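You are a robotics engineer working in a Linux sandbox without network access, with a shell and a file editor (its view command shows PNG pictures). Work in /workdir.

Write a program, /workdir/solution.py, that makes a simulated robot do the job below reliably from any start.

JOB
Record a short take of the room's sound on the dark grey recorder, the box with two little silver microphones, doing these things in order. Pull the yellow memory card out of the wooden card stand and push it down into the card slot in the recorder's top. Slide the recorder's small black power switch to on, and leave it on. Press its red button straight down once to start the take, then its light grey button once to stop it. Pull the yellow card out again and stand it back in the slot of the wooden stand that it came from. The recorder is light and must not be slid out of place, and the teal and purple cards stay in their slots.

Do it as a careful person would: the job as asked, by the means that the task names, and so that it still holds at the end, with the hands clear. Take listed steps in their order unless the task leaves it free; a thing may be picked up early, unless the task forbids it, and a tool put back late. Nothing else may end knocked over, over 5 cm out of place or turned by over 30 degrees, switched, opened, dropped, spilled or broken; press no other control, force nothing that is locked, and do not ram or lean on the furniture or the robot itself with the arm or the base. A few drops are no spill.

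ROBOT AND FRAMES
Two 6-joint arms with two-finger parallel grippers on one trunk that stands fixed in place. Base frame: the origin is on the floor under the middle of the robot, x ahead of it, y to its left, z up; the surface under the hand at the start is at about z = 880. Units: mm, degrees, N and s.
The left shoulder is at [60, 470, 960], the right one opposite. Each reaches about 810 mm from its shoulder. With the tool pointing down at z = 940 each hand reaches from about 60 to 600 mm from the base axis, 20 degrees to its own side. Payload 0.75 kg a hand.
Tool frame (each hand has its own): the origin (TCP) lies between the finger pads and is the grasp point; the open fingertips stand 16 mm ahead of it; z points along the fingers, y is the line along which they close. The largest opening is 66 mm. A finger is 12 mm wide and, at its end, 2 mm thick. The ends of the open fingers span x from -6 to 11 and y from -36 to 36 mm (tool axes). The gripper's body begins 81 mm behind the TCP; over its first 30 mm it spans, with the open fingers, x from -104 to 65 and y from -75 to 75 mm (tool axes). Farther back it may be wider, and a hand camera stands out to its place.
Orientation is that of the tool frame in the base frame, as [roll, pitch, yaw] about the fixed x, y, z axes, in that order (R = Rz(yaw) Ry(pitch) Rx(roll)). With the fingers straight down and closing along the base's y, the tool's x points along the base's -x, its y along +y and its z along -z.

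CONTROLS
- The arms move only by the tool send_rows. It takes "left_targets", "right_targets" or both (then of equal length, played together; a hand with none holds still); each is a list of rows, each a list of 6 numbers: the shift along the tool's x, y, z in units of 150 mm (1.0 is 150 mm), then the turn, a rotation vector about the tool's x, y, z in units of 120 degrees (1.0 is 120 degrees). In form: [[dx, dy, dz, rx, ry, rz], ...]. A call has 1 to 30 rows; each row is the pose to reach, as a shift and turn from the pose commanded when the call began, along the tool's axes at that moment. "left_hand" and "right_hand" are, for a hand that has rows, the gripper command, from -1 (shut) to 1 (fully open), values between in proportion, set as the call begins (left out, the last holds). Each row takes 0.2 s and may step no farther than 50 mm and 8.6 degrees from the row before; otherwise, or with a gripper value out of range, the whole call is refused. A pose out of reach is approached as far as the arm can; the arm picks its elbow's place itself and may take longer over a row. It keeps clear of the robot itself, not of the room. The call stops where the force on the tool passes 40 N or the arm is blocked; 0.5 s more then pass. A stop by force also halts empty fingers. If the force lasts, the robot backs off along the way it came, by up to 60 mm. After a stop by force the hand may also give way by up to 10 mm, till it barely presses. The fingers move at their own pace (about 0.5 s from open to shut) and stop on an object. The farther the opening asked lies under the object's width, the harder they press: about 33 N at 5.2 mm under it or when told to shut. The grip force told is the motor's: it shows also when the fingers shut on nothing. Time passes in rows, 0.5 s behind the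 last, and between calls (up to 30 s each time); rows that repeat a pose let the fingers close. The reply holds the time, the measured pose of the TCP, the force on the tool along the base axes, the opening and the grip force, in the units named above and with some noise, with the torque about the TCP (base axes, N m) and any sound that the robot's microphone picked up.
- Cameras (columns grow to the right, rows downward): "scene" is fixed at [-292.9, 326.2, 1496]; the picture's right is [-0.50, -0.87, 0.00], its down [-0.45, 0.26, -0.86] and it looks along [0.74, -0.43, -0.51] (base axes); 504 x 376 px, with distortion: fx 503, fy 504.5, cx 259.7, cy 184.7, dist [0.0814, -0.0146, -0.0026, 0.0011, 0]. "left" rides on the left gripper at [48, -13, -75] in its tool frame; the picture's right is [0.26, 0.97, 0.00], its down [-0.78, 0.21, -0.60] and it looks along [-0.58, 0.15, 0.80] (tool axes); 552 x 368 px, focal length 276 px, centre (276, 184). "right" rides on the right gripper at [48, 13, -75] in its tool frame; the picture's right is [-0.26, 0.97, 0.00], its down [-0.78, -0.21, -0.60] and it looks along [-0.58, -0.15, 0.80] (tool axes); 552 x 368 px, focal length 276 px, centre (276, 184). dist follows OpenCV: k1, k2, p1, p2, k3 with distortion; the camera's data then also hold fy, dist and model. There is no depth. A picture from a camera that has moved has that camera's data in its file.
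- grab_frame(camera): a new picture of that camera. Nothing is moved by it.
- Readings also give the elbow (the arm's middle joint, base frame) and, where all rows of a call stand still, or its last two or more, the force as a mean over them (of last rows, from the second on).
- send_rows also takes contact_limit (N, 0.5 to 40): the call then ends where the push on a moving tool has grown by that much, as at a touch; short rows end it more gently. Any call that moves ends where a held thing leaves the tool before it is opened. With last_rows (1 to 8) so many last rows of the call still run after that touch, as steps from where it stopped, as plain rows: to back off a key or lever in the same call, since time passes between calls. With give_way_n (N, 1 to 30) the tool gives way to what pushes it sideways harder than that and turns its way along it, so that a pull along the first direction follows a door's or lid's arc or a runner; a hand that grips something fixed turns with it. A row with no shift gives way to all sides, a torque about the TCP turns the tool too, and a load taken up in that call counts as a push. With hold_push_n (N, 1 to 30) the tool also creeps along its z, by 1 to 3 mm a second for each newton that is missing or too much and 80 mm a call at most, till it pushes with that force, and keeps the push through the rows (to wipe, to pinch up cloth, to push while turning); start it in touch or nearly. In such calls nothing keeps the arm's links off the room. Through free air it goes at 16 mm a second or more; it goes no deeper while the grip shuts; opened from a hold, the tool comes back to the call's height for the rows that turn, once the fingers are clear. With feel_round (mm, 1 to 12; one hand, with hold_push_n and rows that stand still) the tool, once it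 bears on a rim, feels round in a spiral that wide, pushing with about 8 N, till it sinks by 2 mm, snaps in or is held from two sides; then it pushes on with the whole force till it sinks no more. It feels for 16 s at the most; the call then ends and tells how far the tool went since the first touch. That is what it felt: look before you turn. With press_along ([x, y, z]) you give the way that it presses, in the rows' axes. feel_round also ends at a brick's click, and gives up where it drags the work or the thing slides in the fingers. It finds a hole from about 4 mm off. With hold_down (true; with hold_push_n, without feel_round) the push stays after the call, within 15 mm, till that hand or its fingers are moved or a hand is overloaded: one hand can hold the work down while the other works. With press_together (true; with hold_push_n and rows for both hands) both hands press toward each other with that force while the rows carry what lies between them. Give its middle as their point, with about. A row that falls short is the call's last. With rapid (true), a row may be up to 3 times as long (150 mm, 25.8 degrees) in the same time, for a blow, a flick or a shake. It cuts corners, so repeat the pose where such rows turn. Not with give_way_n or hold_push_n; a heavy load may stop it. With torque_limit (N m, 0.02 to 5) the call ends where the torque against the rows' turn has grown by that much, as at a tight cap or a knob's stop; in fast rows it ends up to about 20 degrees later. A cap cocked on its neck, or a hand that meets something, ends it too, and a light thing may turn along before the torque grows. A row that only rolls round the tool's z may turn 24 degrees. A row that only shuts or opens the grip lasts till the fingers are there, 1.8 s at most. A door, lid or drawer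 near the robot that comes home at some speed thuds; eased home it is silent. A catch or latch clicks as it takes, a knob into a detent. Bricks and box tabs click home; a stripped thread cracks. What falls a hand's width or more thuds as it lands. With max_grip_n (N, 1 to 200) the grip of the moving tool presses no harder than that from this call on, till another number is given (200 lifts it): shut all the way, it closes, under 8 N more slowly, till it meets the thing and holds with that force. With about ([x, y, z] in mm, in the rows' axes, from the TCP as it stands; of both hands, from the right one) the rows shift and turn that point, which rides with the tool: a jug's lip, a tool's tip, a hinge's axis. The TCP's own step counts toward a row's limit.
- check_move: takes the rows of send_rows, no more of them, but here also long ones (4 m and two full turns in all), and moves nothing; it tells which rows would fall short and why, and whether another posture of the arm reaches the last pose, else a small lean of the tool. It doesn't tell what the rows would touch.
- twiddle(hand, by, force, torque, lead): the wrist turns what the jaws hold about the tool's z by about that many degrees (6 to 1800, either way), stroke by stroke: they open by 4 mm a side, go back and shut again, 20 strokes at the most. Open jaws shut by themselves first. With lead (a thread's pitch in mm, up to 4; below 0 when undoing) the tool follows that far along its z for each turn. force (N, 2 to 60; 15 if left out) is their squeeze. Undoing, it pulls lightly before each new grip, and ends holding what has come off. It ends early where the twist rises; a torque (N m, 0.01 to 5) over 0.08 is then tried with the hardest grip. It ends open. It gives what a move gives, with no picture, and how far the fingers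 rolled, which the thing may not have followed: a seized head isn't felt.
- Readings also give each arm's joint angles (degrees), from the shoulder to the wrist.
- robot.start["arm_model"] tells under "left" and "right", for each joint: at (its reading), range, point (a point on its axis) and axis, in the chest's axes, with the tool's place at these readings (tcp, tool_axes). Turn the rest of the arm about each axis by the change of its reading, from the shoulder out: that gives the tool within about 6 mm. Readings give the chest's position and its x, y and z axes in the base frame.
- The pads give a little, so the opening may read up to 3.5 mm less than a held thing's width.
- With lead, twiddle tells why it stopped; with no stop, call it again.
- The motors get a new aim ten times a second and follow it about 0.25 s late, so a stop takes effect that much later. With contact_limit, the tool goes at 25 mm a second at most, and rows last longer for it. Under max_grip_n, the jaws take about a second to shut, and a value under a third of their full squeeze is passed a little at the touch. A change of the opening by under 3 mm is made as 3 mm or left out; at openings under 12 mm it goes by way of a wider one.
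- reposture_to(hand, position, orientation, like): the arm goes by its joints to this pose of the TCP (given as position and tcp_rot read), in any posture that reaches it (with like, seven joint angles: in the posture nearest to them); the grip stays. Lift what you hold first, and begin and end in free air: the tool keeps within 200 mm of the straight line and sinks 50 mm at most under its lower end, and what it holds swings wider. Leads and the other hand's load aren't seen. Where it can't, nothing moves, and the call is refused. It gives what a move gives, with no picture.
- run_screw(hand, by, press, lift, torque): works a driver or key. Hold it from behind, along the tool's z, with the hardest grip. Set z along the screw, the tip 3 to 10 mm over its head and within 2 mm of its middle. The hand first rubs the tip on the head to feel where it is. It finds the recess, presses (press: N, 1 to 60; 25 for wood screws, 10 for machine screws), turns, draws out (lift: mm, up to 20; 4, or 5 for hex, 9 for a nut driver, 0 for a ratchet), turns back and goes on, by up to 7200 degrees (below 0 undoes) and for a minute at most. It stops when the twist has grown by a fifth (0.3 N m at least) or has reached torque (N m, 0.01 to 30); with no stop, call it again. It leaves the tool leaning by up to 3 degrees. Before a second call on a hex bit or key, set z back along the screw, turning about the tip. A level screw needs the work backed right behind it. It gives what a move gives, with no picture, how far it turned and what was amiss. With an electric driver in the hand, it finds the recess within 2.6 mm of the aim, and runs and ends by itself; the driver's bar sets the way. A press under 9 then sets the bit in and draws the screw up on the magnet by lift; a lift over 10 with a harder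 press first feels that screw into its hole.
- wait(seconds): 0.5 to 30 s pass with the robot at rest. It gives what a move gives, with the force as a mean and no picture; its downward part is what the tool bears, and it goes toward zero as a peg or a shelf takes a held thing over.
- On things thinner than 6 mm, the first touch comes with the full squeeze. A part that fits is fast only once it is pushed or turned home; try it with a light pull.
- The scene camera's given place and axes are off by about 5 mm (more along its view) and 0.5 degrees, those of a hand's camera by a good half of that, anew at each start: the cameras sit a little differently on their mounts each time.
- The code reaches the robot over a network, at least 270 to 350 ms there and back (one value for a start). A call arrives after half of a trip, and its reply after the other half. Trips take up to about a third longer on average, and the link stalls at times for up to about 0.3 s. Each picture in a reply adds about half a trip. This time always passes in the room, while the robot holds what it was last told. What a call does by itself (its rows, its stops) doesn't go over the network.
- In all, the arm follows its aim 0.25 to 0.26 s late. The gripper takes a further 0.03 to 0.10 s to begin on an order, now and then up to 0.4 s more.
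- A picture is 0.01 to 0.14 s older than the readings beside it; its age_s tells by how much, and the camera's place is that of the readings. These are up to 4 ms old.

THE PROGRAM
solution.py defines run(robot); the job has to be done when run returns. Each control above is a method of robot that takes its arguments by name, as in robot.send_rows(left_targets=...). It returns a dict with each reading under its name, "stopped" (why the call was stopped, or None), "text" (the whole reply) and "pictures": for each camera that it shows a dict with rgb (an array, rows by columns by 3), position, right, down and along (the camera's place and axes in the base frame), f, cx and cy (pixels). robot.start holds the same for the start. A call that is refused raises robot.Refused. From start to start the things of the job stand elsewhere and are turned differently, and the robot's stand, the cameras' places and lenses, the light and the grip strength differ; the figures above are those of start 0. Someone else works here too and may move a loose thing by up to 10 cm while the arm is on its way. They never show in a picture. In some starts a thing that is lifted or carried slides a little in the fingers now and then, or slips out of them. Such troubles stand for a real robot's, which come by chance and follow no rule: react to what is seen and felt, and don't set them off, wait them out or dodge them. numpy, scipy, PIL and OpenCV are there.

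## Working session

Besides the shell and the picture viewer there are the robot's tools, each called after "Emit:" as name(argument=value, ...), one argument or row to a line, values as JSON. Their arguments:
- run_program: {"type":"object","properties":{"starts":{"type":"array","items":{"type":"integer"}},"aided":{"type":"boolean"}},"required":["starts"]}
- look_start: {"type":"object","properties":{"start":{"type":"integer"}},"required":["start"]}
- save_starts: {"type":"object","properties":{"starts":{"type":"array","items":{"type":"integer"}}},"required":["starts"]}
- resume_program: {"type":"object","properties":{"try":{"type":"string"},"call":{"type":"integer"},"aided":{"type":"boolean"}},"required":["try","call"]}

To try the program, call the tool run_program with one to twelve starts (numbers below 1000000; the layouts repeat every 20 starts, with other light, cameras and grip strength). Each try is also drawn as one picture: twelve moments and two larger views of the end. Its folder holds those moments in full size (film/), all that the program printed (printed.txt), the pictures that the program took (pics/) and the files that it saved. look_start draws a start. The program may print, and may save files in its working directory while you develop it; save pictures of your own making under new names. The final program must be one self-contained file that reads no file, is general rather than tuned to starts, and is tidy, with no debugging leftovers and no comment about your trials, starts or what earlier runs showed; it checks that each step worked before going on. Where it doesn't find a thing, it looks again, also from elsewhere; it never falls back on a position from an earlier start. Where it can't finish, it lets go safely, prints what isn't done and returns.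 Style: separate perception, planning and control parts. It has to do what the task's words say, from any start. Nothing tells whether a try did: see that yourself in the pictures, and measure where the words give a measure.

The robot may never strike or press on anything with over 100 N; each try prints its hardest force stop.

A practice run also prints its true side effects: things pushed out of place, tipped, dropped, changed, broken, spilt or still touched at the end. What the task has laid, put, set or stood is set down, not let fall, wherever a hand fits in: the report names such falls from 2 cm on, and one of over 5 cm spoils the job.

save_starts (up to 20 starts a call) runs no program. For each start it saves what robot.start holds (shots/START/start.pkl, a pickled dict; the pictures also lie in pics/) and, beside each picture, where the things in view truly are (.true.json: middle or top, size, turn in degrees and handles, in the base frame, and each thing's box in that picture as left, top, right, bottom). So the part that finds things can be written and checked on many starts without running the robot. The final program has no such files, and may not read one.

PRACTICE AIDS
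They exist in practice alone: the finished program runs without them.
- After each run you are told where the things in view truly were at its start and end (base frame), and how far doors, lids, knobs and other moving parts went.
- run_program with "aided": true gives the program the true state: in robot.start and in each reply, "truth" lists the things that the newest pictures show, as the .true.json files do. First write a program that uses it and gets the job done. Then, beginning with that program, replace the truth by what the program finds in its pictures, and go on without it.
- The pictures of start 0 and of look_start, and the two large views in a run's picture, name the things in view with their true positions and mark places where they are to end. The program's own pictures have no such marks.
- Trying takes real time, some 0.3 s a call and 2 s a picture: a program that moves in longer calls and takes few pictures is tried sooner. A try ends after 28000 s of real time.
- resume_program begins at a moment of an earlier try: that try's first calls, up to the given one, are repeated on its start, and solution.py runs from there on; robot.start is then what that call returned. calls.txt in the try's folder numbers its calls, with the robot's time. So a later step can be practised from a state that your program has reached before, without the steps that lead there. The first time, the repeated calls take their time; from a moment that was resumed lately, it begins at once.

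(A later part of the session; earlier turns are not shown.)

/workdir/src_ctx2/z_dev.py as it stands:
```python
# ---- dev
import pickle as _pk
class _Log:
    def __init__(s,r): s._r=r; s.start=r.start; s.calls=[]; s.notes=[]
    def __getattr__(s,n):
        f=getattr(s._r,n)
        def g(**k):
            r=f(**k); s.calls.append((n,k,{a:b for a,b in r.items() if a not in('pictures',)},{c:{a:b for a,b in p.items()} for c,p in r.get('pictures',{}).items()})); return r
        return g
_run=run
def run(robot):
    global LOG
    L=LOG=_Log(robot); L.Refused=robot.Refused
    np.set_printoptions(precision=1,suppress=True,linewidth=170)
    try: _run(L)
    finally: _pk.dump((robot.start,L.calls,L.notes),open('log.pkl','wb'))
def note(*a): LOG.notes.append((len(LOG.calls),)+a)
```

```bash
cd /workdir; cat src/a_head.py; cat src/g_hand.py
```

```text
"""Record a short take on the field recorder, with the left arm and its hand camera.

Units are mm and degrees. Each thing has a frame of its own: the origin in the middle of its top,
x towards its back, y to its left, z up.
"""
import collections
import itertools

import cv2
import numpy as np
from scipy.ndimage import gaussian_filter1d, map_coordinates, maximum_filter
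from scipy.spatial.transform import Rotation

# ---------------------------------------------------------------------------- the things' shapes

TABLE_Z = 880.0
WORK_AREA, WORK_RADIUS = (400.0, 150.0), 400.0
RECORDER_HEIGHT = 38.0
RECORDER_SLOT = np.array([25.0, -55.0, 0.0])
DISPLAY, DISPLAY_SIZE = np.array([20.0, 25.0, 0.0]), (28.0, 94.0)
RED_BUTTON = np.array([-28.0, 55.0, 3.0])
GREY_BUTTON = np.array([-28.0, 10.0, 3.0])
BUTTON_SIZE = (18.0, 26.0)
SWITCH_OFF = np.array([-34.0, -60.0, 9.0])
SWITCH_TRAVEL = 12.0
STAND_SIZE = (45.0, 135.0, 18.0)
STAND_SLOTS = [np.array([0.0, y, 0.0]) for y in (45.0, 0.0, -45.0)]
SLOT_SIZE = (4.0, 26.0)
SLOT_DEPTH = 12.0
CARD_SIZE = np.array([2.0, 24.0, 32.0])

FULL_OPENING = 66.0
FINGERTIP_Z = 16.0
FINGERTIP_X = (-1.86, 7.93)
FINGERTIP = np.array([3.0, 0.0, FINGERTIP_Z])
FINGERTIP_CORNER = np.array([-1.5, 0.0, FINGERTIP_Z])
UP = np.array([0.0, 0.0, 1.0])


class Failure(Exception):
    """A step can't be finished."""


class Setback(Failure):
    """A step went wrong in a way that another try may mend."""


# ---------------------------------------------------------------------------- geometry

def turn(vector):
    """The rotation matrix of a rotation vector."""
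    return Rotation.from_rotvec(np.asarray(vector, float), degrees=True).as_matrix()


def turn_vector(rotation):
    return Rotation.from_matrix(rotation).as_rotvec(degrees=True)


def frame(rotation, position):
    pose = np.eye(4)
    pose[:3, :3], pose[:3, 3] = rotation, position
    return pose


def upright_frame(place):
    """The pose of something that stands at place = (x, y, z, yaw)."""
    return frame(turn(UP * place[3]), place[:3])


def apply(pose, points):
    return np.asarray(points, float) @ pose[:3, :3].T + pose[:3, 3]


def nearest_rotation(columns):
    u, _, vt = np.linalg.svd(np.transpose(columns))
    return u @ vt


def unit(vectors):
    return vectors / np.linalg.norm(vectors, axis=-1, keepdims=True)


def grid(centre, first, second, size, cell):
    """Points that cover a rectangle spanned by two axes."""
    along_first, along_second = (np.arange(-length / 2, length / 2 + cell / 2, cell) for length in size)
    return centre + along_first[:, None, None] * np.eye(3)[first] + along_second[None, :, None] * np.eye(3)[second]


def tool_reading(reply):
    rotation = Rotation.from_euler("xyz", reply["left_tcp_rot"], degrees=True).as_matrix()
    return frame(rotation, reply["left_position"])


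class Hand:
    """Moves the hand by sight, relative to the recorder and the stand."""

    # Viewpoints as (fingertip in the thing's frame, tilts): open fingers frame the thing, shut ones stand beside it.
    OPEN_VIEWS = {RECORDER: ([-10.0, 0.0, 70.0], ROOMY_TILTS), STAND: ([-25.0, 15.0, 60.0], SLANTING_TILTS)}
    SHUT_VIEWS = {RECORDER: ([-80.0, 40.0, 70.0], ROOMY_TILTS), STAND: ([-50.0, 55.0, 60.0], ROOMY_TILTS)}
    DETOURS = [(0, 0), (-20, 70), (-30, -70), (-70, 0)]
    SAFE_HEIGHT, NEAREST_VIEW, DROP = 40.0, 190.0, 1.2

    def __init__(self, robot):
        self.robot, self.arm, self.tracker = robot, Arm(robot), Tracker(robot.start)
        self.home, self.card, self.frame_data = self.arm.reading[:3, 3], None, robot.start["pictures"]["left"]
        self.tracker.take(self.frame_data, self.arm.reading, self.arm.opening)

    # ---- looking

    def picture(self):
        self.frame_data = self.robot.grab_frame(camera="left")["pictures"]["left"]
        picture = self.tracker.take(self.frame_data, self.arm.reading, self.arm.opening)
        if self.card is not None:
            picture.hide(self.tracker.mount, apply(self.card.pose, card_corners()))
        return picture

    def look(self, thing, widely=True):
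        """Returns a new picture that shows a thing, and the camera's pose in its frame."""
        picture = self.picture()
        if not self.tracker.refine(thing, picture, widely):
            raise Setback(f"the {thing.name} isn't where it was")
        return picture, self.tracker.view(thing, picture)

    def overview(self, *things):
        """Takes rough places from both cameras, with the arm here and at home, as it may hide a thing."""
        scene, hand = [], []
        for at_home in (False, True):
            if at_home:
                self.go_home()
            picture = Picture(self.robot.grab_frame(camera="scene")["pictures"]["scene"])
            scene.append((picture, picture.pose))
            picture = self.picture()
            hand.append((picture, self.tracker.camera_pose(picture)))
        for thing in things:
            score, place = self.tracker.spot(thing, [scene, hand], WORK_AREA, WORK_RADIUS)
            if score > 0.28:
                self.tracker.place(thing, place)

    def view(self, thing, anchor, detour):
        """Goes to where the hand camera has a good view of a thing that stands at a pose."""
        point, tilts = (self.OPEN_VIEWS if self.card is None else self.SHUT_VIEWS)[thing]
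        viewpoint = frame(anchor[:3, :3], apply(anchor, point) + [*detour, 0.0])
        viewpoint[0, 3] = max(viewpoint[0, 3], self.NEAREST_VIEW)
        self.go_over(viewpoint, np.zeros(3), 25.0, tilts=tilts, opening=FULL_OPENING if self.card is None else None)

    def seek(self, thing, detours):
        """Looks for a thing from around its supposed place; returns what look does, or None."""
        supposed = self.tracker.pose(thing)
        for detour in detours:
            anchor = supposed
            for _ in range(3):
                try:
                    self.view(thing, anchor, detour)
                except Setback:
                    break
                picture = self.picture()
                if not any(detour) and thing in self.tracker.fixed and self.tracker.refine(thing, picture):
                    return picture, self.tracker.view(thing, picture)
                if not self.tracker.search(thing, picture, supposed[:3, 3]):
                    break
                anchor, detour = self.tracker.pose(thing), (0, 0)
        return None

    def find(self, thing):
        """Seeks a thing; failing that, takes an overview and seeks it from more sides."""
        sight = self.seek(thing, self.DETOURS[:1])
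        if sight is None:
            self.overview(thing)
            sight = self.seek(thing, self.DETOURS)
        if sight is None:
            raise Setback(f"the {thing.name} can't be found")
        return sight

    # ---- moving

    def where(self, thing, tool_point=FINGERTIP):
        return apply(np.linalg.inv(self.tracker.pose(thing)) @ self.tracker.true_pose(self.arm.reading), tool_point)

    def lean_for(self, anchor, point, least):
        def reading_at(lean):
            return self.tracker.reading_for(anchor @ hand_over(point, lean))

        return least_lean(self.arm.model, self.arm.joints, reading_at, least)

    def go_over(self, anchor, point, lean, tool_point=FINGERTIP, tilts=SLIGHT_TILTS, **options):
        """Goes to a point of a frame, with the first tilt that suits the arm."""
        poses = [anchor @ hand_over(np.asarray(point, float), lean, tool_point, tilt) for tilt in tilts]
        self.arm.move(easiest(self.arm.model, self.arm.joints, map(self.tracker.reading_for, poses)), **options)

    def go(self, thing, *arguments, **options):
        self.go_over(self.tracker.pose(thing), *arguments, **options)

    def steer(self, thing, point, tool_point=FINGERTIP, drop=0.0):
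        self.arm.steer(self.tracker.pose(thing)[:3, :3] @ (point - self.where(thing, tool_point)), drop)

    def lower(self, thing, point, tool_point=FINGERTIP, give=14.0):
        """Steps straight down to a point, or till the aim has gone `give` beyond something in the way.

        Returns where the tool's point has got to, and how far the aim is beyond it.
        """
        here, lead = self.where(thing, tool_point), 0.0
        while here[2] > point[2] + self.DROP / 2 and lead <= give:
            self.steer(thing, point, tool_point, self.DROP)
            height, here = here[2], self.where(thing, tool_point)
            lead = max(0.0, lead + self.DROP - (height - here[2]))
        return here, lead

    def settle(self, thing, point, tool_point=FINGERTIP, give=14.0):
        """Like lower, but then takes the aim back so that the hand neither presses nor sinks any farther."""
        lead = self.lower(thing, point, tool_point, give)[1]
        self.arm.shift(UP * (lead + 1.5))
        return self.where(thing, tool_point)

    @property
    def tip(self):
        return FINGERTIP if self.card is None else self.card.foot

    def lift(self, height, step=6.0):
        """Moves the tip straight up, tilting the hand about it only if the arm is too short otherwise."""
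        tip, rotation = apply(self.arm.reading, self.tip) + UP * height, self.arm.reading[:3, :3]
        rotations = [turn([0, -tilt, 0]) @ rotation for tilt in LEAST_TILTS]
        self.arm.move(easiest(self.arm.model, self.arm.joints, [frame(r, tip - r @ self.tip) for r in rotations], 30.0), step)

    def rise(self):
        """Goes straight up till the fingers and the card are above everything on the table."""
        for height in (self.SAFE_HEIGHT / 3, self.SAFE_HEIGHT):
            missing = height - self.where(RECORDER, self.tip)[2]
            if missing > 6.0:
                self.lift(missing)

    def go_home(self):
        """Goes to where the hand began, turned as for work."""
        self.rise()
        self.go_over(np.eye(4), self.home, 10.0, np.zeros(3), LEAST_TILTS)
```

```bash
cd /workdir; cat src/b_spot.py src/c_track.py; cat tools/over.py
```

```text
# ---------------------------------------------------------------------------- perception: colours

def ramp(values, low, high):
    return np.clip((values - low) / (high - low), 0.0, 1.0)


def colour_maps(picture):
    """How much each pixel looks red, wooden, yellow, amber, dark or light grey, from 0 to 1."""
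    rgb = cv2.GaussianBlur(picture.rgb, (0, 0), 0.6) + 5.0
    grey = rgb.mean(2)
    low, high = np.percentile(grey[picture.clear > 0], [60, 95])
    neutral = (picture.clear > 0) & (grey >= low) & (grey <= high) & (np.ptp(rgb, axis=2) < 0.35 * grey)
    rgb /= np.median(rgb[neutral], axis=0) if neutral.sum() > 200 else high
    warm, sunny = np.log(rgb[..., 0] / rgb[..., 1]), np.log(rgb[..., 1] / rgb[..., 2])
    body = cv2.medianBlur((np.clip(rgb.mean(2), 0, 2) * 127).astype(np.uint8), 3) / 127.0
    dark = ramp(body, 0.62, 0.45) * ramp(np.hypot(warm, sunny), 0.5, 0.3)
    return {
        "red": ramp(warm, 0.3, 0.55) * ramp(sunny, 0.4, 0.25),
        "wood": ramp(sunny, 0.17, 0.3) * ramp(sunny, 0.85, 0.65) * ramp(warm, 0.02, 0.1) * ramp(warm, 0.7, 0.5),
        "yellow": ramp(sunny - 1.5 * warm, 0.35, 0.6) * ramp(warm, -0.3, -0.15),
        "amber": ramp(sunny, 0.5, 0.7) * ramp(warm, 0.0, 0.1),
        "dark": dark,
        "light": ramp(body, 0.42, 0.62) * ramp(np.hypot(warm, sunny), 0.35, 0.2),
    }


def patch(centre, size, hole=(0.0, 0.0)):
    """A test for lying in a level rectangle, but not in a smaller one about the same centre."""
    def contains(x, y):
        dx, dy = 2 * np.abs(x - centre[0]), 2 * np.abs(y - centre[1])
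        return (dx < size[0]) & (dy < size[1]) & ~((dx < hole[0]) & (dy < hole[1]))
    return contains


RECORDER_LOOKS = [("red", 3, patch(RED_BUTTON, (14, 22))), ("dark", 2, patch(RED_BUTTON, (42, 52), (26, 34))),
                  ("light", 2, patch(GREY_BUTTON, (14, 22))), ("dark", 1, patch(GREY_BUTTON, (42, 52), (26, 34))),
                  ("dark", 2, patch((0, -48), (96, 60))), ("dark", 1, patch((15, 25), (70, 110))),
                  ("dark", -2, patch((0, 0), (170, 210), (140, 196)))]
STAND_LOOKS = [("wood", 3, patch((0, 0), (40, 130))), ("wood", -1, patch((0, 0), (80, 110), (56, 110))),
               ("wood", -1, patch((0, 0), (40, 170), (40, 146)))]
YAWS, CELL = range(-90, 91, 10), 3.0


def pattern_scores(picture, pose, looks, points):
    """How well a pattern of colours shows at each yaw and each point of a level grid, from -1 to 1."""
    maps = colour_maps(picture)
    pixels = picture.project(pose, points).astype(np.float32)
    plane = {name: (2 * cv2.remap(maps[name].astype(np.float32), pixels, None, cv2.INTER_LINEAR) - 1) * picture.shows(pixels)
             for name, _, _ in looks}
    x, y = np.meshgrid(*[np.arange(-36, 37) * CELL] * 2, indexing="ij")
    scores = []
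    for yaw in np.radians(YAWS):
        kernels = dict.fromkeys(plane, 0.0)
        for name, weight, contains in looks:
            inside = contains(np.cos(yaw) * x + np.sin(yaw) * y, np.cos(yaw) * y - np.sin(yaw) * x)
            kernels[name] = kernels[name] + weight * inside / inside.sum()
        score = sum(cv2.filter2D(plane[name], -1, kernel, borderType=cv2.BORDER_CONSTANT) for name, kernel in kernels.items())
        scores.append(cv2.GaussianBlur(score, (0, 0), 0.7))
    return np.array(scores) / sum(abs(weight) for _, weight, _ in looks)


def spot(cameras, looks, centre, radius):
    """Where near a point a pattern of colours shows best: (score, (x, y, yaw)).

    Each camera is a list of (picture, pose) and adds its best score; they need agree only roughly.
    """
    points = grid(centre, 0, 1, [2 * radius + 180] * 2, CELL)
    total = 0.0
    for sights in cameras:
        scores = np.max([pattern_scores(picture, pose, looks, points) for picture, pose in sights], axis=0)
        total = total + 0.25 * scores + 0.75 * maximum_filter(scores, (3, 17, 17))
    total[:, np.linalg.norm(points - centre, axis=2) > radius] = -1.0
    yaw, row, column = np.unravel_index(total.argmax(), total.shape)
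    return total.max(), np.array([*points[row, column, :2], YAWS[yaw]])


# ---------------------------------------------------------------------------- perception: tracking

class Thing:
    """A tracked thing: its height, its colours, and where its x, y and yaw lie in the tracker's state."""

    def __init__(self, name, first, height, looks):
        self.name, self.height, self.looks = name, height, looks
        self.own = np.arange(first, first + 3)
        self.indices = np.r_[0:4, self.own]

    def pose(self, table_z, x, y, yaw):
        return upright_frame([x, y, table_z + self.height, yaw])


RECORDER = Thing("recorder", 4, RECORDER_HEIGHT, RECORDER_LOOKS)
STAND = Thing("card stand", 7, STAND_SIZE[2], STAND_LOOKS)


def agreement(fit, edges):
    """The share of the edge points in view that fit; those that tell x and those that tell y count alike."""
    across = np.abs(edges.outward[:, 0]) > 0.5
    shares = [(fit.fitting[part].sum() + 1) / (fit.seen[part].sum() + 1) for part in (across, ~across)]
    return np.mean(shares) * (fit.fitting.sum() >= 40)


class Tracker:
    """Keeps the things' places relative to the hand, from the hand camera's pictures.

    The TCP's position is taken as read. Its true orientation is the read one, turned by a small
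    rotation. One Kalman filter estimates that rotation, the table's height and the things' places.
    """

    NEARBY = np.array(list(itertools.product([0], [0], [0], (-4, 0, 4), range(-16, 17), range(-16, 17), range(-6, 7, 2))), float)

    def __init__(self, start):
        self.last_reading = tool_reading(start)
        self.given_mount = np.linalg.inv(self.last_reading) @ Picture(start["pictures"]["left"]).pose
        self.mount, self.mount_quality, self.backdrop = self.given_mount, 0.0, None
        self.state = np.r_[np.zeros(3), TABLE_Z, WORK_AREA, 0.0, WORK_AREA, 0.0]
        self.covariance = np.diag(np.r_[4.0, 4.0, 4.0, 8.0, np.full(6, 50.0)] ** 2)
        self.empty_slot, self.fixed = {RECORDER: RECORDER_SLOT, STAND: None}, set()

    def true_pose(self, reading, error=None):
        return frame(turn(self.state[:3] if error is None else error) @ reading[:3, :3], reading[:3, 3])

    def reading_for(self, pose):
        return self.true_pose(pose, -self.state[:3])

    def pose(self, thing):
        return thing.pose(*self.state[thing.indices[3:]])

    def view(self, thing, picture):
        """The camera's pose in a thing's frame."""
        return np.linalg.inv(self.pose(thing)) @ self.camera_pose(picture)

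    def calibrate(self, data):
        """Finds the camera's true place on the hand from the outline of the open fingers."""
        self.backdrop = data["rgb"] if self.backdrop is None else np.maximum(self.backdrop, data["rgb"])
        picture, edges = Picture({**data, "rgb": self.backdrop}), finger_edges(FULL_OPENING)

        def mount_of(x):
            return frame(turn(x[3:]) @ self.given_mount[:3, :3], self.given_mount[:3, 3] + x[:3])

        spread = np.diag([20, 20, 20, 0.4, 0.4, 0.4]) ** 2
        starts = itertools.product((-5, 0, 5), (-2, 2), (-6, 0, 6), [0], [0], [0])
        fits = [fit_edges(picture, edges, mount_of, np.zeros(6), spread, (12, 6, 3, 2), s, least=6.0) for s in starts]
        best = max(fits, key=lambda fit: fit.fitting.sum())
        if best.fitting.sum() / best.seen.sum() > self.mount_quality:
            self.mount, self.mount_quality = mount_of(best.state), best.fitting.sum() / best.seen.sum()

    def take(self, data, reading, opening):
        """Prepares a new hand picture, and lets the estimates age with the way travelled."""
        if opening > FULL_OPENING - 0.5 and self.mount_quality < 0.92:
            self.calibrate(data)
        picture = Picture(data)
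        picture.reading = reading
        for body in finger_bodies(opening):
            picture.hide(self.mount, body)
        step = np.linalg.inv(self.last_reading) @ reading
        way = np.linalg.norm(step[:3, 3]) + 3 * np.linalg.norm(turn_vector(step[:3, :3]))
        self.covariance += np.diag(np.r_[[0.1 + 0.003 * way] * 3, 0.0, [0.3 + 0.015 * way, 0.3 + 0.015 * way, 0.2] * 2] ** 2)
        for together in ([3], [4, 7], [5, 8]):
            self.covariance[np.ix_(together, together)] += (0.4 + 0.012 * way) ** 2
        self.last_reading = reading
        return picture

    def doubt(self, thing, shift=2.0, yaw=1.0):
        """Allows for a thing having been nudged."""
        self.covariance[thing.own, thing.own] += np.square([shift, shift, yaw])

    def place(self, thing, place):
        """Starts afresh from a rough place (x, y, yaw)."""
        self.state[thing.own] = place
        self.covariance[thing.own, :] = self.covariance[:, thing.own] = 0.0
        self.doubt(thing, 20.0, 10.0)
        self.fixed.discard(thing)

    def camera_pose(self, picture):
        return self.true_pose(picture.reading) @ self.mount

    def spot(self, thing, cameras, centre, radius):
        return spot(cameras, thing.looks, np.array([*centre[:2], self.pose(thing)[2, 3]]), radius)

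    def search(self, thing, picture, centre):
        """Seeks a thing by its colours round a place, then where it was expected; tells whether it seems to show."""
        expected = self.state[thing.own]
        score, coloured = self.spot(thing, [[(picture, self.camera_pose(picture))]], centre, 130.0)
        for place in (coloured, expected):
            self.place(thing, place)
            if self.refine(thing, picture):
                return True
        self.place(thing, coloured if score > 0.35 else expected)
        return score > 0.35

    def refine(self, thing, picture, widely=True):
        """Fits a thing at its expected place, or else near it; tells whether it was there."""
        def camera_pose_of(x):
            return np.linalg.inv(thing.pose(*x[3:])) @ self.true_pose(picture.reading, x[:3]) @ self.mount

        def fit_from(start):
            return fit_edges(picture, edges, camera_pose_of, prior, self.covariance[block], (8, 5, 3, 2), start)

        eye, empty_slot = self.view(thing, picture)[:3, 3], self.empty_slot[thing]
        edges = recorder_edges(empty_slot) if thing is RECORDER else stand_edges(eye, empty_slot)
        prior, block = self.state[thing.indices], np.ix_(thing.indices, thing.indices)
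        fit = fit_from(prior)
        if widely and agreement(fit, edges) < 0.88:
            self.doubt(thing, 4.0, 2.0)
            starts = [prior, *likely_starts(picture, edges, camera_pose_of, prior, self.NEARBY)]
            fit = max(map(fit_from, starts), key=lambda candidate: agreement(candidate, edges))
        if agreement(fit, edges) < 0.75:
            return False
        self.state += self.covariance[:, thing.indices] @ np.linalg.solve(self.covariance[block], fit.state - prior)
        weight = np.linalg.inv(self.covariance)
        weight[block] += fit.information
        self.covariance = np.linalg.inv(weight)
        if min(fit.information[4, 4], fit.information[5, 5]) > 3.0:
            self.fixed.add(thing)
        return True


# over.py RUNGLOB.. : first overview's best and second-best scores
exec(open('tools/dv.py').read())
import json
def pic(f):
    d=json.load(open(f[:-4]+'.json'));d['rgb']=cv2.imread(f)[:,:,::-1];d.setdefault('f',d.get('fx'));return Picture(d)
def sights(fs):
    out=[]
    for f in fs:
        P=pic(f)
        if 'left' in f:
            mount=frame(nearest_rotation([[.26,.97,0],[-.78,.21,-.6],[-.58,.15,.8]]),[48,-13,-75])
            for b in finger_bodies(66): P.hide(mount,b)
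        out.append((P,P.pose))
    return out
if __name__=='__main__':
  for g in sys.argv[1:]:
    for d in sorted(glob.glob('runs/'+g+'*')):
        S=sights(sorted(glob.glob(d+'/pics/*_scene.png'))[1:3]);H=sights(sorted(glob.glob(d+'/pics/*_left.png'))[1:3]);o=[]
        for th in (RECORDER,STAND):
            c=np.array([*WORK_AREA,TABLE_Z+th.height]);sc,pl=spot([S,H],th.looks,c,WORK_RADIUS)
            o.append('%.2f %s'%(sc,pl.astype(int).tolist()))
        print(d[5:],*o)
```

```bash
cd /workdir; cat src/h_job.py; ls; ls runs/036* -d; cat tools/build.sh
```

```text
# ---------------------------------------------------------------------------- the job

class Job:
    """The steps of the job. Each checks its own result and may be run again after a setback."""

    TRIES = 8
    PINCH, PINCH_LEEWAY = np.array([0.0, 2.0, 8.0]), np.array([1.6, 2.5, 3.5])
    CARD_OPENING, BUTTON_LEAN = 23.0, 12.0
    PLAIN_PLACES = np.array([(-45.0, 45.0, 42.0), (-12.0, 20.0, 30.0), (40.0, 45.0, 42.0)])
    SLOT_SEARCH = [(-0.2, 0.0), (-0.4, 0.2), (-0.2, 1.0), (-1.0, 0.0), (-0.2, -1.0), (0.7, 0.0)]

    # Shoulder angles of a press, and of its sequels if no click comes. They gather speed so that the finger doesn't waver.
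    STROKES = [(-0.3, -0.9, -1.9), (-0.25, -0.8), (-0.2, -0.6)]

    def __init__(self, robot):
        self.hand = Hand(robot)
        self.arm, self.tracker = self.hand.arm, self.hand.tracker
        self.stand_place, self.stand_slot, self.idle_display, self.misses = None, None, None, 0

    def steps(self):
        return [("finding the recorder and the yellow card", self.survey),
                ("putting the yellow card into the recorder", self.load_card),
                ("switching the recorder on", lambda: self.attempt(RECORDER, self.switch_on)),
                ("starting the take", lambda: self.attempt(RECORDER, self.press, RED_BUTTON, True)),
                ("stopping the take", lambda: self.attempt(RECORDER, self.press, GREY_BUTTON, False)),
                ("standing the yellow card back in its slot", self.return_card)]

    def attempt(self, thing, step, *arguments):
        """Runs a step at a thing; after a setback the hand rises, finds the thing anew and tries again."""
        self.misses = 0
        for tries in range(1, self.TRIES + 1):
            try:
                if tries > 1:
                    self.check_grip()
                    self.hand.rise()
                    self.tracker.doubt(thing)
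                    self.hand.find(thing)
                return step(*arguments)
            except Setback as setback:
                if tries == self.TRIES:
                    raise
                print(f"Trying again: {setback}.")

    # ---- finding things

    def survey(self):
        self.hand.overview(RECORDER, STAND)
        self.attempt(RECORDER, self.hand.find, RECORDER)
        self.stand_slot = self.attempt(STAND, self.yellow_slot)
        self.stand_place = self.tracker.state[STAND.own]

    def yellow_slot(self):
        picture, view = self.hand.find(STAND)
        shares = [yellow_share(picture, view, slot) for slot in STAND_SLOTS]
        if max(shares) < 0.3:
            raise Setback("no yellow card shows in the stand")
        return STAND_SLOTS[int(np.argmax(shares))]

    # ---- the card

    def load_card(self):
        self.attempt(STAND, self.pull_card, STAND, self.stand_slot)
        self.attempt(RECORDER, self.push_card, RECORDER, RECORDER_SLOT)

    def return_card(self):
        self.attempt(RECORDER, self.pull_card, RECORDER, RECORDER_SLOT)
        self.attempt(STAND, self.push_card, STAND, self.stand_slot)

    def card_lean(self):
        """One lean that serves both slots, since the card keeps its angle in the fingers."""
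        places = ((STAND, self.stand_slot), (RECORDER, RECORDER_SLOT))
        return max(self.hand.lean_for(self.tracker.pose(thing), slot + UP * 35, 25.0) for thing, slot in places)

    def check_grip(self):
        if self.hand.card is not None and self.arm.opening < 0.3:
            self.hand.card = None
            raise Failure("the card has slipped out of the fingers")

    def pull_card(self, thing, slot):
        hand, lean = self.hand, self.card_lean()
        if hand.card is not None:
            return
        hand.go(thing, slot + [0, 2, 48], lean, tilts=LEAST_TILTS, opening=FULL_OPENING)
        hand.look(thing)
        hand.go(thing, slot + [0, 2, 28], lean, opening=self.CARD_OPENING)
        hand.look(thing)
        hand.lower(thing, slot + self.PINCH + UP * 6)
        hand.look(thing, widely=False)
        if np.any(np.abs(hand.settle(thing, slot + self.PINCH) - slot - self.PINCH) > self.PINCH_LEEWAY + 0.3 * self.misses):
            self.misses += 1
            raise Setback("the fingers didn't get round the card")
        standing = self.tracker.pose(thing) @ frame(np.eye(3), slot - UP * SLOT_DEPTH)
        card = HeldCard(np.linalg.inv(self.tracker.true_pose(self.arm.reading)) @ standing)
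        self.arm.grip(0.0, rows=4)
        if not 0.3 < self.arm.opening < CARD_SIZE[0] + 1.5:
            self.arm.grip(self.CARD_OPENING)
            raise Setback("the fingers didn't shut on the card")
        hand.card = card
        hand.lift(22.0, step=4.0)
        self.tracker.doubt(thing)
        self.check_grip()
        self.tracker.empty_slot[thing] = slot
        hand.rise()

    def measure_card(self):
        """Holds the card over a plain place by the stand, and sees how it sits in the fingers."""
        hand = self.hand
        for place in self.PLAIN_PLACES:
            lean = np.clip(hand.card.lean, hand.lean_for(self.tracker.pose(STAND), place + UP * 20, 10.0), MOST_LEAN)
            hand.go(STAND, place, lean, hand.card.foot, tilts=LEAST_TILTS)
            self.tracker.refine(STAND, hand.picture(), widely=False)
            self.check_grip()
            if hand.card.measure(hand.frame_data, self.tracker.mount):
                return
        raise Setback("the card doesn't show clearly between the fingers")

    def push_card(self, thing, slot):
        hand = self.hand
        if hand.card is not None:
            self.measure_card()
            self.insert_card(thing, slot)
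        hand.go(thing, slot + [-25, 0, 55], 25.0, tilts=SLANTING_TILTS, opening=FULL_OPENING)
        if yellow_share(*hand.look(thing), slot) < 0.3:
            raise Setback(f"the yellow card doesn't show in the {thing.name}'s slot")

    def line_up(self, thing, slot):
        """Steers the card's foot down to the slot's mouth; a pass that drifts off is begun anew."""
        hand, foot = self.hand, self.hand.card.foot
        lean = np.clip(hand.card.lean, hand.lean_for(self.tracker.pose(thing), slot + UP * 25, 5.0), MOST_LEAN)
        hand.go(thing, slot + [-8, 28, 44], lean, foot, tilts=LEAST_TILTS)
        hand.look(thing)
        for leeway in (0.7, 0.8, 0.9, np.inf):
            hand.go(thing, slot + UP * 32, lean, foot, tilts=LEAST_TILTS)
            hand.look(thing)
            hand.go(thing, slot + UP * 18, lean, foot, step=5.0)
            hand.look(thing)
            hand.lower(thing, slot + UP * 7, foot)
            hand.look(thing, widely=False)
            if np.abs(hand.lower(thing, slot + UP * 2.2, foot, give=7.0)[0] - slot)[:2].max() < leeway:
                return

    def insert_card(self, thing, slot):
        hand, foot = self.hand, self.hand.card.foot
        aim = slot + [*self.SLOT_SEARCH[self.misses % len(self.SLOT_SEARCH)], 0.0]
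        self.line_up(thing, aim)
        depth = -hand.lower(thing, aim - UP * 4, foot, give=5.0)[0][2]
        if depth > 2.0:
            depth = -hand.lower(thing, aim - UP * (SLOT_DEPTH - 2), foot, give=9.0)[0][2]
        if depth < SLOT_DEPTH / 2:
            self.misses += 1
            raise Setback(f"the card doesn't slip into the {thing.name}'s slot")
        hand.settle(thing, aim - UP * (SLOT_DEPTH + 8), foot, give=4.5)
        hand.card = None
        self.arm.grip(self.CARD_OPENING)
        hand.lift(35.0)
        self.tracker.doubt(thing)
        self.tracker.empty_slot[thing] = None

    # ---- the recorder's controls

    def switch_on(self):
        """Pinches the switch with the fingers centred just beyond on: the front finger slides it there."""
        hand, on = self.hand, SWITCH_OFF + [SWITCH_TRAVEL + 1.8, 0.0, 0.0]
        lean = hand.lean_for(self.tracker.pose(RECORDER), on + UP * 45, 15.0)
        hand.go(RECORDER, on + UP * 35, lean, tilts=LEAST_TILTS, opening=FULL_OPENING)
        travel = switch_travel(*hand.look(RECORDER))
        if travel is None or travel < SWITCH_TRAVEL - 1.0:
            hand.go(RECORDER, on + [0, 2, 12], lean, FINGERTIP_CORNER, step=5.0, opening=46.0)
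            hand.look(RECORDER)
            if hand.settle(RECORDER, on + [0, 2, -4.5], FINGERTIP_CORNER)[2] > SWITCH_OFF[2] - 2:
                raise Setback("the fingers are blocked above the switch")
            for opening in (30.0, 20.0, 13.0, 8.0):
                self.arm.grip(opening, rows=4, force=8)
            self.arm.grip(20.0, force=8)
            hand.lift(35.0)
            self.tracker.doubt(RECORDER)
            travel = switch_travel(*hand.look(RECORDER))
        if travel is None or travel < SWITCH_TRAVEL - 1.2:
            raise Setback("the switch hasn't reached on")

    def read_display(self):
        self.hand.go(RECORDER, [-12, 15, 55], self.BUTTON_LEAN, tilts=ROOMY_TILTS, opening=FULL_OPENING)
        sight = self.hand.look(RECORDER)
        if not display_is_lit(*sight):
            raise Setback("the display is dark")
        return display_image(*sight)

    def is_recording(self):
        image = self.read_display()
        if self.idle_display is None:
            self.idle_display = image
        return likeness(image, self.idle_display) < 0.55

    def press(self, button, to_record):
        """Presses a button once with the shut fingers, unless the display shows that it has been done."""
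        hand, lean = self.hand, self.BUTTON_LEAN
        if self.is_recording() == to_record:
            return
        hand.go(RECORDER, button + UP * 28, lean, FINGERTIP_CORNER, ROOMY_TILTS, opening=0.0)
        hand.go(RECORDER, button + UP * 13, lean, FINGERTIP_CORNER, ROOMY_TILTS, step=6.0)
        hand.look(RECORDER, widely=False)
        hand.lower(RECORDER, button + UP * 3, FINGERTIP_CORNER)
        clicks = self.arm.clicks
        for stroke in self.STROKES:
            self.arm.nod(*stroke)
            if self.arm.clicks > clicks:
                break
        self.arm.nod(4.0, 7.5)
        if self.arm.clicks > clicks + 1:
            print("The button bounced and clicked more than once.")
        if self.is_recording() != to_record:
            raise Setback("the display doesn't show that the button was pressed")

    # ---- ending

    def set_card_down(self):
        """Lowers the card where the stand was seen, till it meets the stand or else the table."""
        hand, slot, foot = self.hand, self.stand_slot, self.hand.card.foot
        hand.rise()
        self.tracker.place(STAND, self.stand_place)
        lean = np.clip(hand.card.lean, hand.lean_for(self.tracker.pose(STAND), slot + UP * 25, 5.0), MOST_LEAN)
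        hand.go(STAND, slot + UP * 55, lean, foot, tilts=LEAST_TILTS)
        hand.go(STAND, slot + UP * 20, lean, foot, step=5.0)
        hand.settle(STAND, slot - UP * (STAND_SIZE[2] + 8), foot, give=5.0)
        hand.card = None

    def withdraw(self):
        """Leaves the hand empty and clear."""
        if self.hand.card is not None:
            self.set_card_down()
        if self.arm.opening < self.CARD_OPENING:
            self.arm.grip(self.CARD_OPENING)
        self.hand.go_home()


def run(robot):
    job = Job(robot)
    steps = job.steps()
    try:
        while steps:
            steps[0][1]()
            steps.pop(0)
        print("The take is recorded and the yellow card is back in the stand.")
    except (Failure, robot.Refused) as failure:
        print(f"Stopped because {failure}. Not done: {'; '.join(name for name, _ in steps)}.")
    try:
        job.withdraw()
    except (Failure, robot.Refused) as failure:
        print(f"The hand couldn't withdraw: {failure}.")
__pycache__
pics
runs
shots
solution.py
src
src_ctx2
start0
tools
runs/036_start2001
runs/036_start2003
runs/036_start2005
runs/036_start2006
runs/036_start2008
runs/036_start2010
runs/036_start2012
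runs/036_start2013
runs/036_start2014
runs/036_start2016
#!/bin/bash
# build.sh final | dev | exp FILE
cd /workdir
case $1 in
 final) cat src/[a-y]_*.py > solution.py;;
 dev) cat src/[a-y]_*.py src/z_*.py > solution.py;;
 exp) cat src/[a-y]_*.py $2 src/z_dev.py > solution.py;;
esac
python -m py_compile solution.py && wc -l solution.py
```

```bash
cd /workdir; cat src/e_plan.py src/f_arm.py; cat src/z_dev.py
```

```text
# ---------------------------------------------------------------------------- planning

WAIST, SHOULDER, ELBOW = range(3)
MOST_LEAN, EASY_BEND = 35.0, 38.0
SHOULDER_BACK = -33.0  # The upper arm leans back no farther, as the room behind it isn't seen.

# Tilts of the hand towards the robot, in the order of choice. A tilt adds reach and keeps the wrist
# away from what stands behind the things; the card needs little of it, its label is seen best with much.
SLIGHT_TILTS = (0, 2, 4)
LEAST_TILTS = range(0, 37, 3)
ROOMY_TILTS = (*range(12, 37, 3), 8, 4, 0)
SLANTING_TILTS = (25, 30, 35, 20, 15, 10, 5, 0)


class ArmModel:
    """The left arm's kinematics. Of the seven joint readings, six belong to moving joints."""

    MOVING = [0, 1, 3, 4, 5, 6]

    def __init__(self, start):
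        model = start["arm_model"]["left"]
        chest = frame(nearest_rotation(start["chest axes"]), start["chest position"])
        self.zero = np.array(model["at"])[self.MOVING]
        self.limits = np.array(model["range"])[self.MOVING].T
        self.limits[0, SHOULDER] = max(self.limits[0, SHOULDER], SHOULDER_BACK)
        self.pivots = apply(chest, model["point"])[self.MOVING]
        self.axes = unit(np.array(model["axis"])[self.MOVING]) @ chest[:3, :3].T
        self.tool = chest @ frame(nearest_rotation(model["tool_axes"]), model["tcp"])

    def forward(self, joints, point=(0.0, 0.0, 0.0)):
        """The tool's pose, and the Jacobian (mm and degrees per degree) of a point of the tool."""
        carried, axes, pivots = np.eye(4), [], []
        for axis, pivot, rotation in zip(self.axes, self.pivots, turn(self.axes * (joints - self.zero)[:, None])):
            axes.append(carried[:3, :3] @ axis)
            pivots.append(apply(carried, pivot))
            carried = carried @ frame(rotation, pivot - rotation @ pivot)
        pose = carried @ self.tool
        return pose, np.vstack([np.radians(np.cross(axes, apply(pose, point) - pivots)).T, np.transpose(axes)])

    def solve(self, target, joints, margin=1.0):
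        """The joint angles for a pose, found from nearby ones; None if it is out of reach."""
        joints = np.array(joints, float)
        for _ in range(60):
            pose, jacobian = self.forward(joints)
            error = np.r_[target[:3, 3] - pose[:3, 3], turn_vector(target[:3, :3] @ pose[:3, :3].T)]
            if np.abs(error).max() < 1e-3:
                return joints if np.all((joints > self.limits[0] + margin) & (joints < self.limits[1] - margin)) else None
            step = np.linalg.lstsq(jacobian, error, rcond=None)[0]
            joints += step * min(1.0, 10.0 / np.abs(step).max())
        return None


def hand_over(point, lean, tool_point=FINGERTIP, tilt=0.0):
    """The tool's pose in a thing's frame, with a point of the tool at a point of the thing.

    The fingers close along the thing's x and point down. They lean by `lean` so that the wrist is
    on the thing's left, which brings it nearer to the shoulder, and by `tilt` towards its front.
    """
    rotation = turn([0, -tilt, 0]) @ np.array([[0.0, -1, 0], [-1, 0, 0], [0, 0, -1]]) @ turn([0, lean, 0])
    return frame(rotation, point - rotation @ tool_point)


def least_lean(model, joints, reading_at, least):
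    """The least lean at which the arm reaches a pose with the elbow well bent."""
    for lean in np.arange(least, MOST_LEAN, 2.0):
        solution = model.solve(reading_at(lean), joints)
        if solution is not None and solution[ELBOW] > EASY_BEND + 4.0:
            return lean
    return MOST_LEAN


def easiest(model, joints, readings, bend=EASY_BEND):
    """The first of some poses that bends the elbow so far and is clear of the joints' limits, else the best."""
    def ease(reading):
        solution = model.solve(reading, joints, margin=6.0)
        return 0.0 if solution is None else min(solution[ELBOW], bend)

    return max(readings, key=ease)


def joint_path(model, joints, poses):
    """The joint angles along some poses, bridging those out of reach on the way; None if the last one is."""
    known = {0: joints}
    for index, pose in enumerate(poses, 1):
        solution = model.solve(pose, known[max(known)])
        if solution is not None:
            known[index] = solution
    if len(poses) not in known:
        return None
    return np.transpose([np.interp(np.arange(len(poses)) + 1, list(known), angles) for angles in zip(*known.values())])


def straight_path(start, end, step, turn_step=5.0):
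    """Poses along the straight way from one pose to another, without the first."""
    shift, rotation = end[:3, 3] - start[:3, 3], turn_vector(end[:3, :3] @ start[:3, :3].T)
    count = int(max(np.linalg.norm(shift) / step, np.linalg.norm(rotation) / turn_step)) + 1
    return [frame(turn(rotation * k) @ start[:3, :3], start[:3, 3] + shift * k) for k in np.arange(1, count + 1) / count]


# ---------------------------------------------------------------------------- control

class Arm:
    """Drives the left arm so that its readings, not its commands, arrive.

    A joint only follows once its aim leads it by the friction's worth (`PLAY`) beyond the sag
    under its load (`offset`). The aim is kept in joint angles, and both are added to it.
    """

    PLAY = np.array([0.12, 1.05, 0.3, 0.08, 0.1, 0.08])
    MOST_STOPS = 4

    def __init__(self, robot):
        self.robot, self.model, self.clicks, self.stops = robot, ArmModel(robot.start), 0, 0
        self.read(robot.start)
        self.aim, self.offset, self.waist_direction = self.joints.copy(), np.zeros(6), 1

    def read(self, reply):
        self.reply, self.reading, self.opening = reply, tool_reading(reply), reply["left_opening"]
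        self.clicks += str(reply.get("heard")).count("click")
        told = np.array(reply["left_joint angles"])[ArmModel.MOVING]
        exact = self.model.solve(self.reading, told)
        self.joints = told if exact is None else exact

    def send(self, aims, opening=None, force=200):
        """Plays a list of joint aims; the fingers go to an opening, if one is given, with at most that force."""
        options = {} if opening is None else {"left_hand": 2 * opening / FULL_OPENING - 1, "max_grip_n": force}
        for first in range(0, len(aims), 30):
            back = np.linalg.inv(self.model.forward(self.aim)[0])
            steps = [back @ self.model.forward(aim)[0] for aim in aims[first:first + 30]]
            rows = [[*(step[:3, 3] / 150.0), *(turn_vector(step[:3, :3]) / 120.0)] for step in steps]
            self.read(self.robot.send_rows(left_targets=np.array(rows).tolist(), **options))
            self.aim = np.array(aims[first:first + 30][-1])
            if self.reply["stopped"]:
                self.aim, self.stops = self.joints + self.offset, self.stops + 1
                raise (Setback if self.stops < self.MOST_STOPS else Failure)(f"the arm was {self.reply['stopped']}")

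    def learn_offset(self, before, direction):
        moved = np.abs(self.joints - before) > 0.15
        sliding = moved & (np.abs(direction) > 0.9)
        slack = self.aim - self.joints - self.offset
        explained = np.where(sliding, np.sign(direction) * self.PLAY, np.clip(slack, -1.2 * self.PLAY, 1.2 * self.PLAY))
        self.offset += np.clip(slack - explained, -1.0, 1.0)

    def move(self, reading, step=20.0, opening=None):
        """Goes straight through free air till the tool reads about so."""
        before = self.joints
        path = joint_path(self.model, before, straight_path(self.reading, reading, step))
        if path is None:
            raise Setback("a pose is out of the arm's reach")
        direction, aims = np.clip((self.aim - before - self.offset) / self.PLAY, -1, 1), []
        for joints, following in zip([before, *path], path):
            direction = np.clip(direction + (following - joints) / 0.04, -1, 1)
            if not aims:
                aims.append(joints + self.offset + 0.9 * direction * self.PLAY)
            aims.append(following + self.offset + direction * self.PLAY)
        self.send(aims + aims[-1:] * (3 if path[-1][ELBOW] < 55.0 else 0), opening)
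        self.learn_offset(before, direction)
        self.waist_direction = 1 if direction[WAIST] > 0 else -1

    def shift(self, shift, rows=1):
        """Shifts the aim a little without turning it."""
        change = np.linalg.solve(self.model.forward(self.joints)[1], [*shift, 0, 0, 0])
        self.send([self.aim + change * (row + 1) / rows for row in range(rows)])

    def steer(self, error, drop):
        """One step down that also works against a level error.

        The outward part is kept so small that shoulder and elbow don't reverse. The waist sticks
        and jumps, so it is left alone while it is near enough.
        """
        lever = self.model.forward(self.joints)[1][:3, WAIST]
        sideways = unit(lever)
        outward = np.cross(sideways, UP)
        swing = np.clip(0.7 * error @ sideways, -0.9, 0.9) * (abs(error @ sideways) > 0.5)
        if swing * self.waist_direction < 0:
            self.waist_direction *= -1
            swing += self.waist_direction * 1.5 * self.PLAY[WAIST] * np.linalg.norm(lever)
        self.shift(swing * sideways + np.clip(0.5 * error @ outward, -0.7, 0.7) * outward - drop * UP)

    def nod(self, *angles):
        """Raises or lowers the tool by the shoulder alone, an angle a row: it goes straight and drags nothing along."""
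        upward = np.eye(6)[SHOULDER] * np.sign(self.model.forward(self.joints)[1][2, SHOULDER])
        self.send([self.aim + upward * angle for angle in angles])

    def grip(self, opening, rows=3, force=200):
        self.send([self.aim] * rows, opening, force)




# ---- dev
import pickle as _pk
class _Log:
    def __init__(s,r): s._r=r; s.start=r.start; s.calls=[]; s.notes=[]
    def __getattr__(s,n):
        f=getattr(s._r,n)
        def g(**k):
            r=f(**k); s.calls.append((n,k,{a:b for a,b in r.items() if a not in('pictures',)},{c:{a:b for a,b in p.items()} for c,p in r.get('pictures',{}).items()})); return r
        return g
_run=run
def note(*a): LOG.notes.append((len(LOG.calls),)+a)
def _wrap(cls,name,after):
    f=getattr(cls,name)
    def g(s,*a,**k):
        r=f(s,*a,**k);after(s,r,*a,**k);return r
    setattr(cls,name,g)
def _r(x,n=1): return np.round(x,n).tolist() if x is not None else None
_wrap(Tracker,'refine',lambda s,r,th,P,*a,**k:(note('look',s.state.copy(),s.mount.copy(),P.reading.copy(),HAND.arm.opening,th is STAND,r,s.empty_slot[STAND],None if HAND.card is None else HAND.card.pose.copy()),note('t','refine',th.name[:4],('glance' if k or a==(False,) else 'main'),r,Q[0],_r(s.state))))
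_wrap(Tracker,'spot',lambda s,r,th,*a:note('t','spot',th.name[:4],_r(r[0],2),_r(r[1])))
_wrap(Tracker,'calibrate',lambda s,r,d:note('t','calib',_r(s.mount_quality,2),_r(s.mount[:3,3])))
_wrap(Hand,'lower',lambda s,r,th,p,*a,**k:note('t','lower',_r(r[0]-[p[0],p[1],0]),_r(r[1])))
_wrap(HeldCard,'measure',lambda s,r,*a:note('t','card',r,_r(s.foot),_r(s.lean)))
_wrap(Arm,'move',lambda s,r,t,*a,**k:note('t','move',_r(s.reading[:3,3]-t[:3,3]),_r(s.offset),_r(s.joints[2])))
Q=[0];_agreement=agreement
def agreement(fit,edges):
    a=_agreement(fit,edges);Q[0]=(int(fit.fitting.sum()),int(fit.seen.sum()),round(float(a),2));return a
def _wf(name):
    f=globals()[name]
    def g(*a):
        r=f(*a);note('t',name,_r(r,2));return r
    globals()[name]=g
for _n in ('yellow_share','switch_travel','likeness'): _wf(_n)
def _set(s,r,*a): globals()['HAND']=s
_wrap(Hand,'__init__',_set)
_print=print
def print(*a): note('t','PRINT',*a);_print(len(LOG.calls),*a)
def run(robot):
    global LOG
    L=LOG=_Log(robot); L.Refused=robot.Refused
    np.set_printoptions(precision=1,suppress=True,linewidth=170)
    try: _run(L)
    finally: _pk.dump((robot.start,L.calls,L.notes),open('log.pkl','wb'))
```

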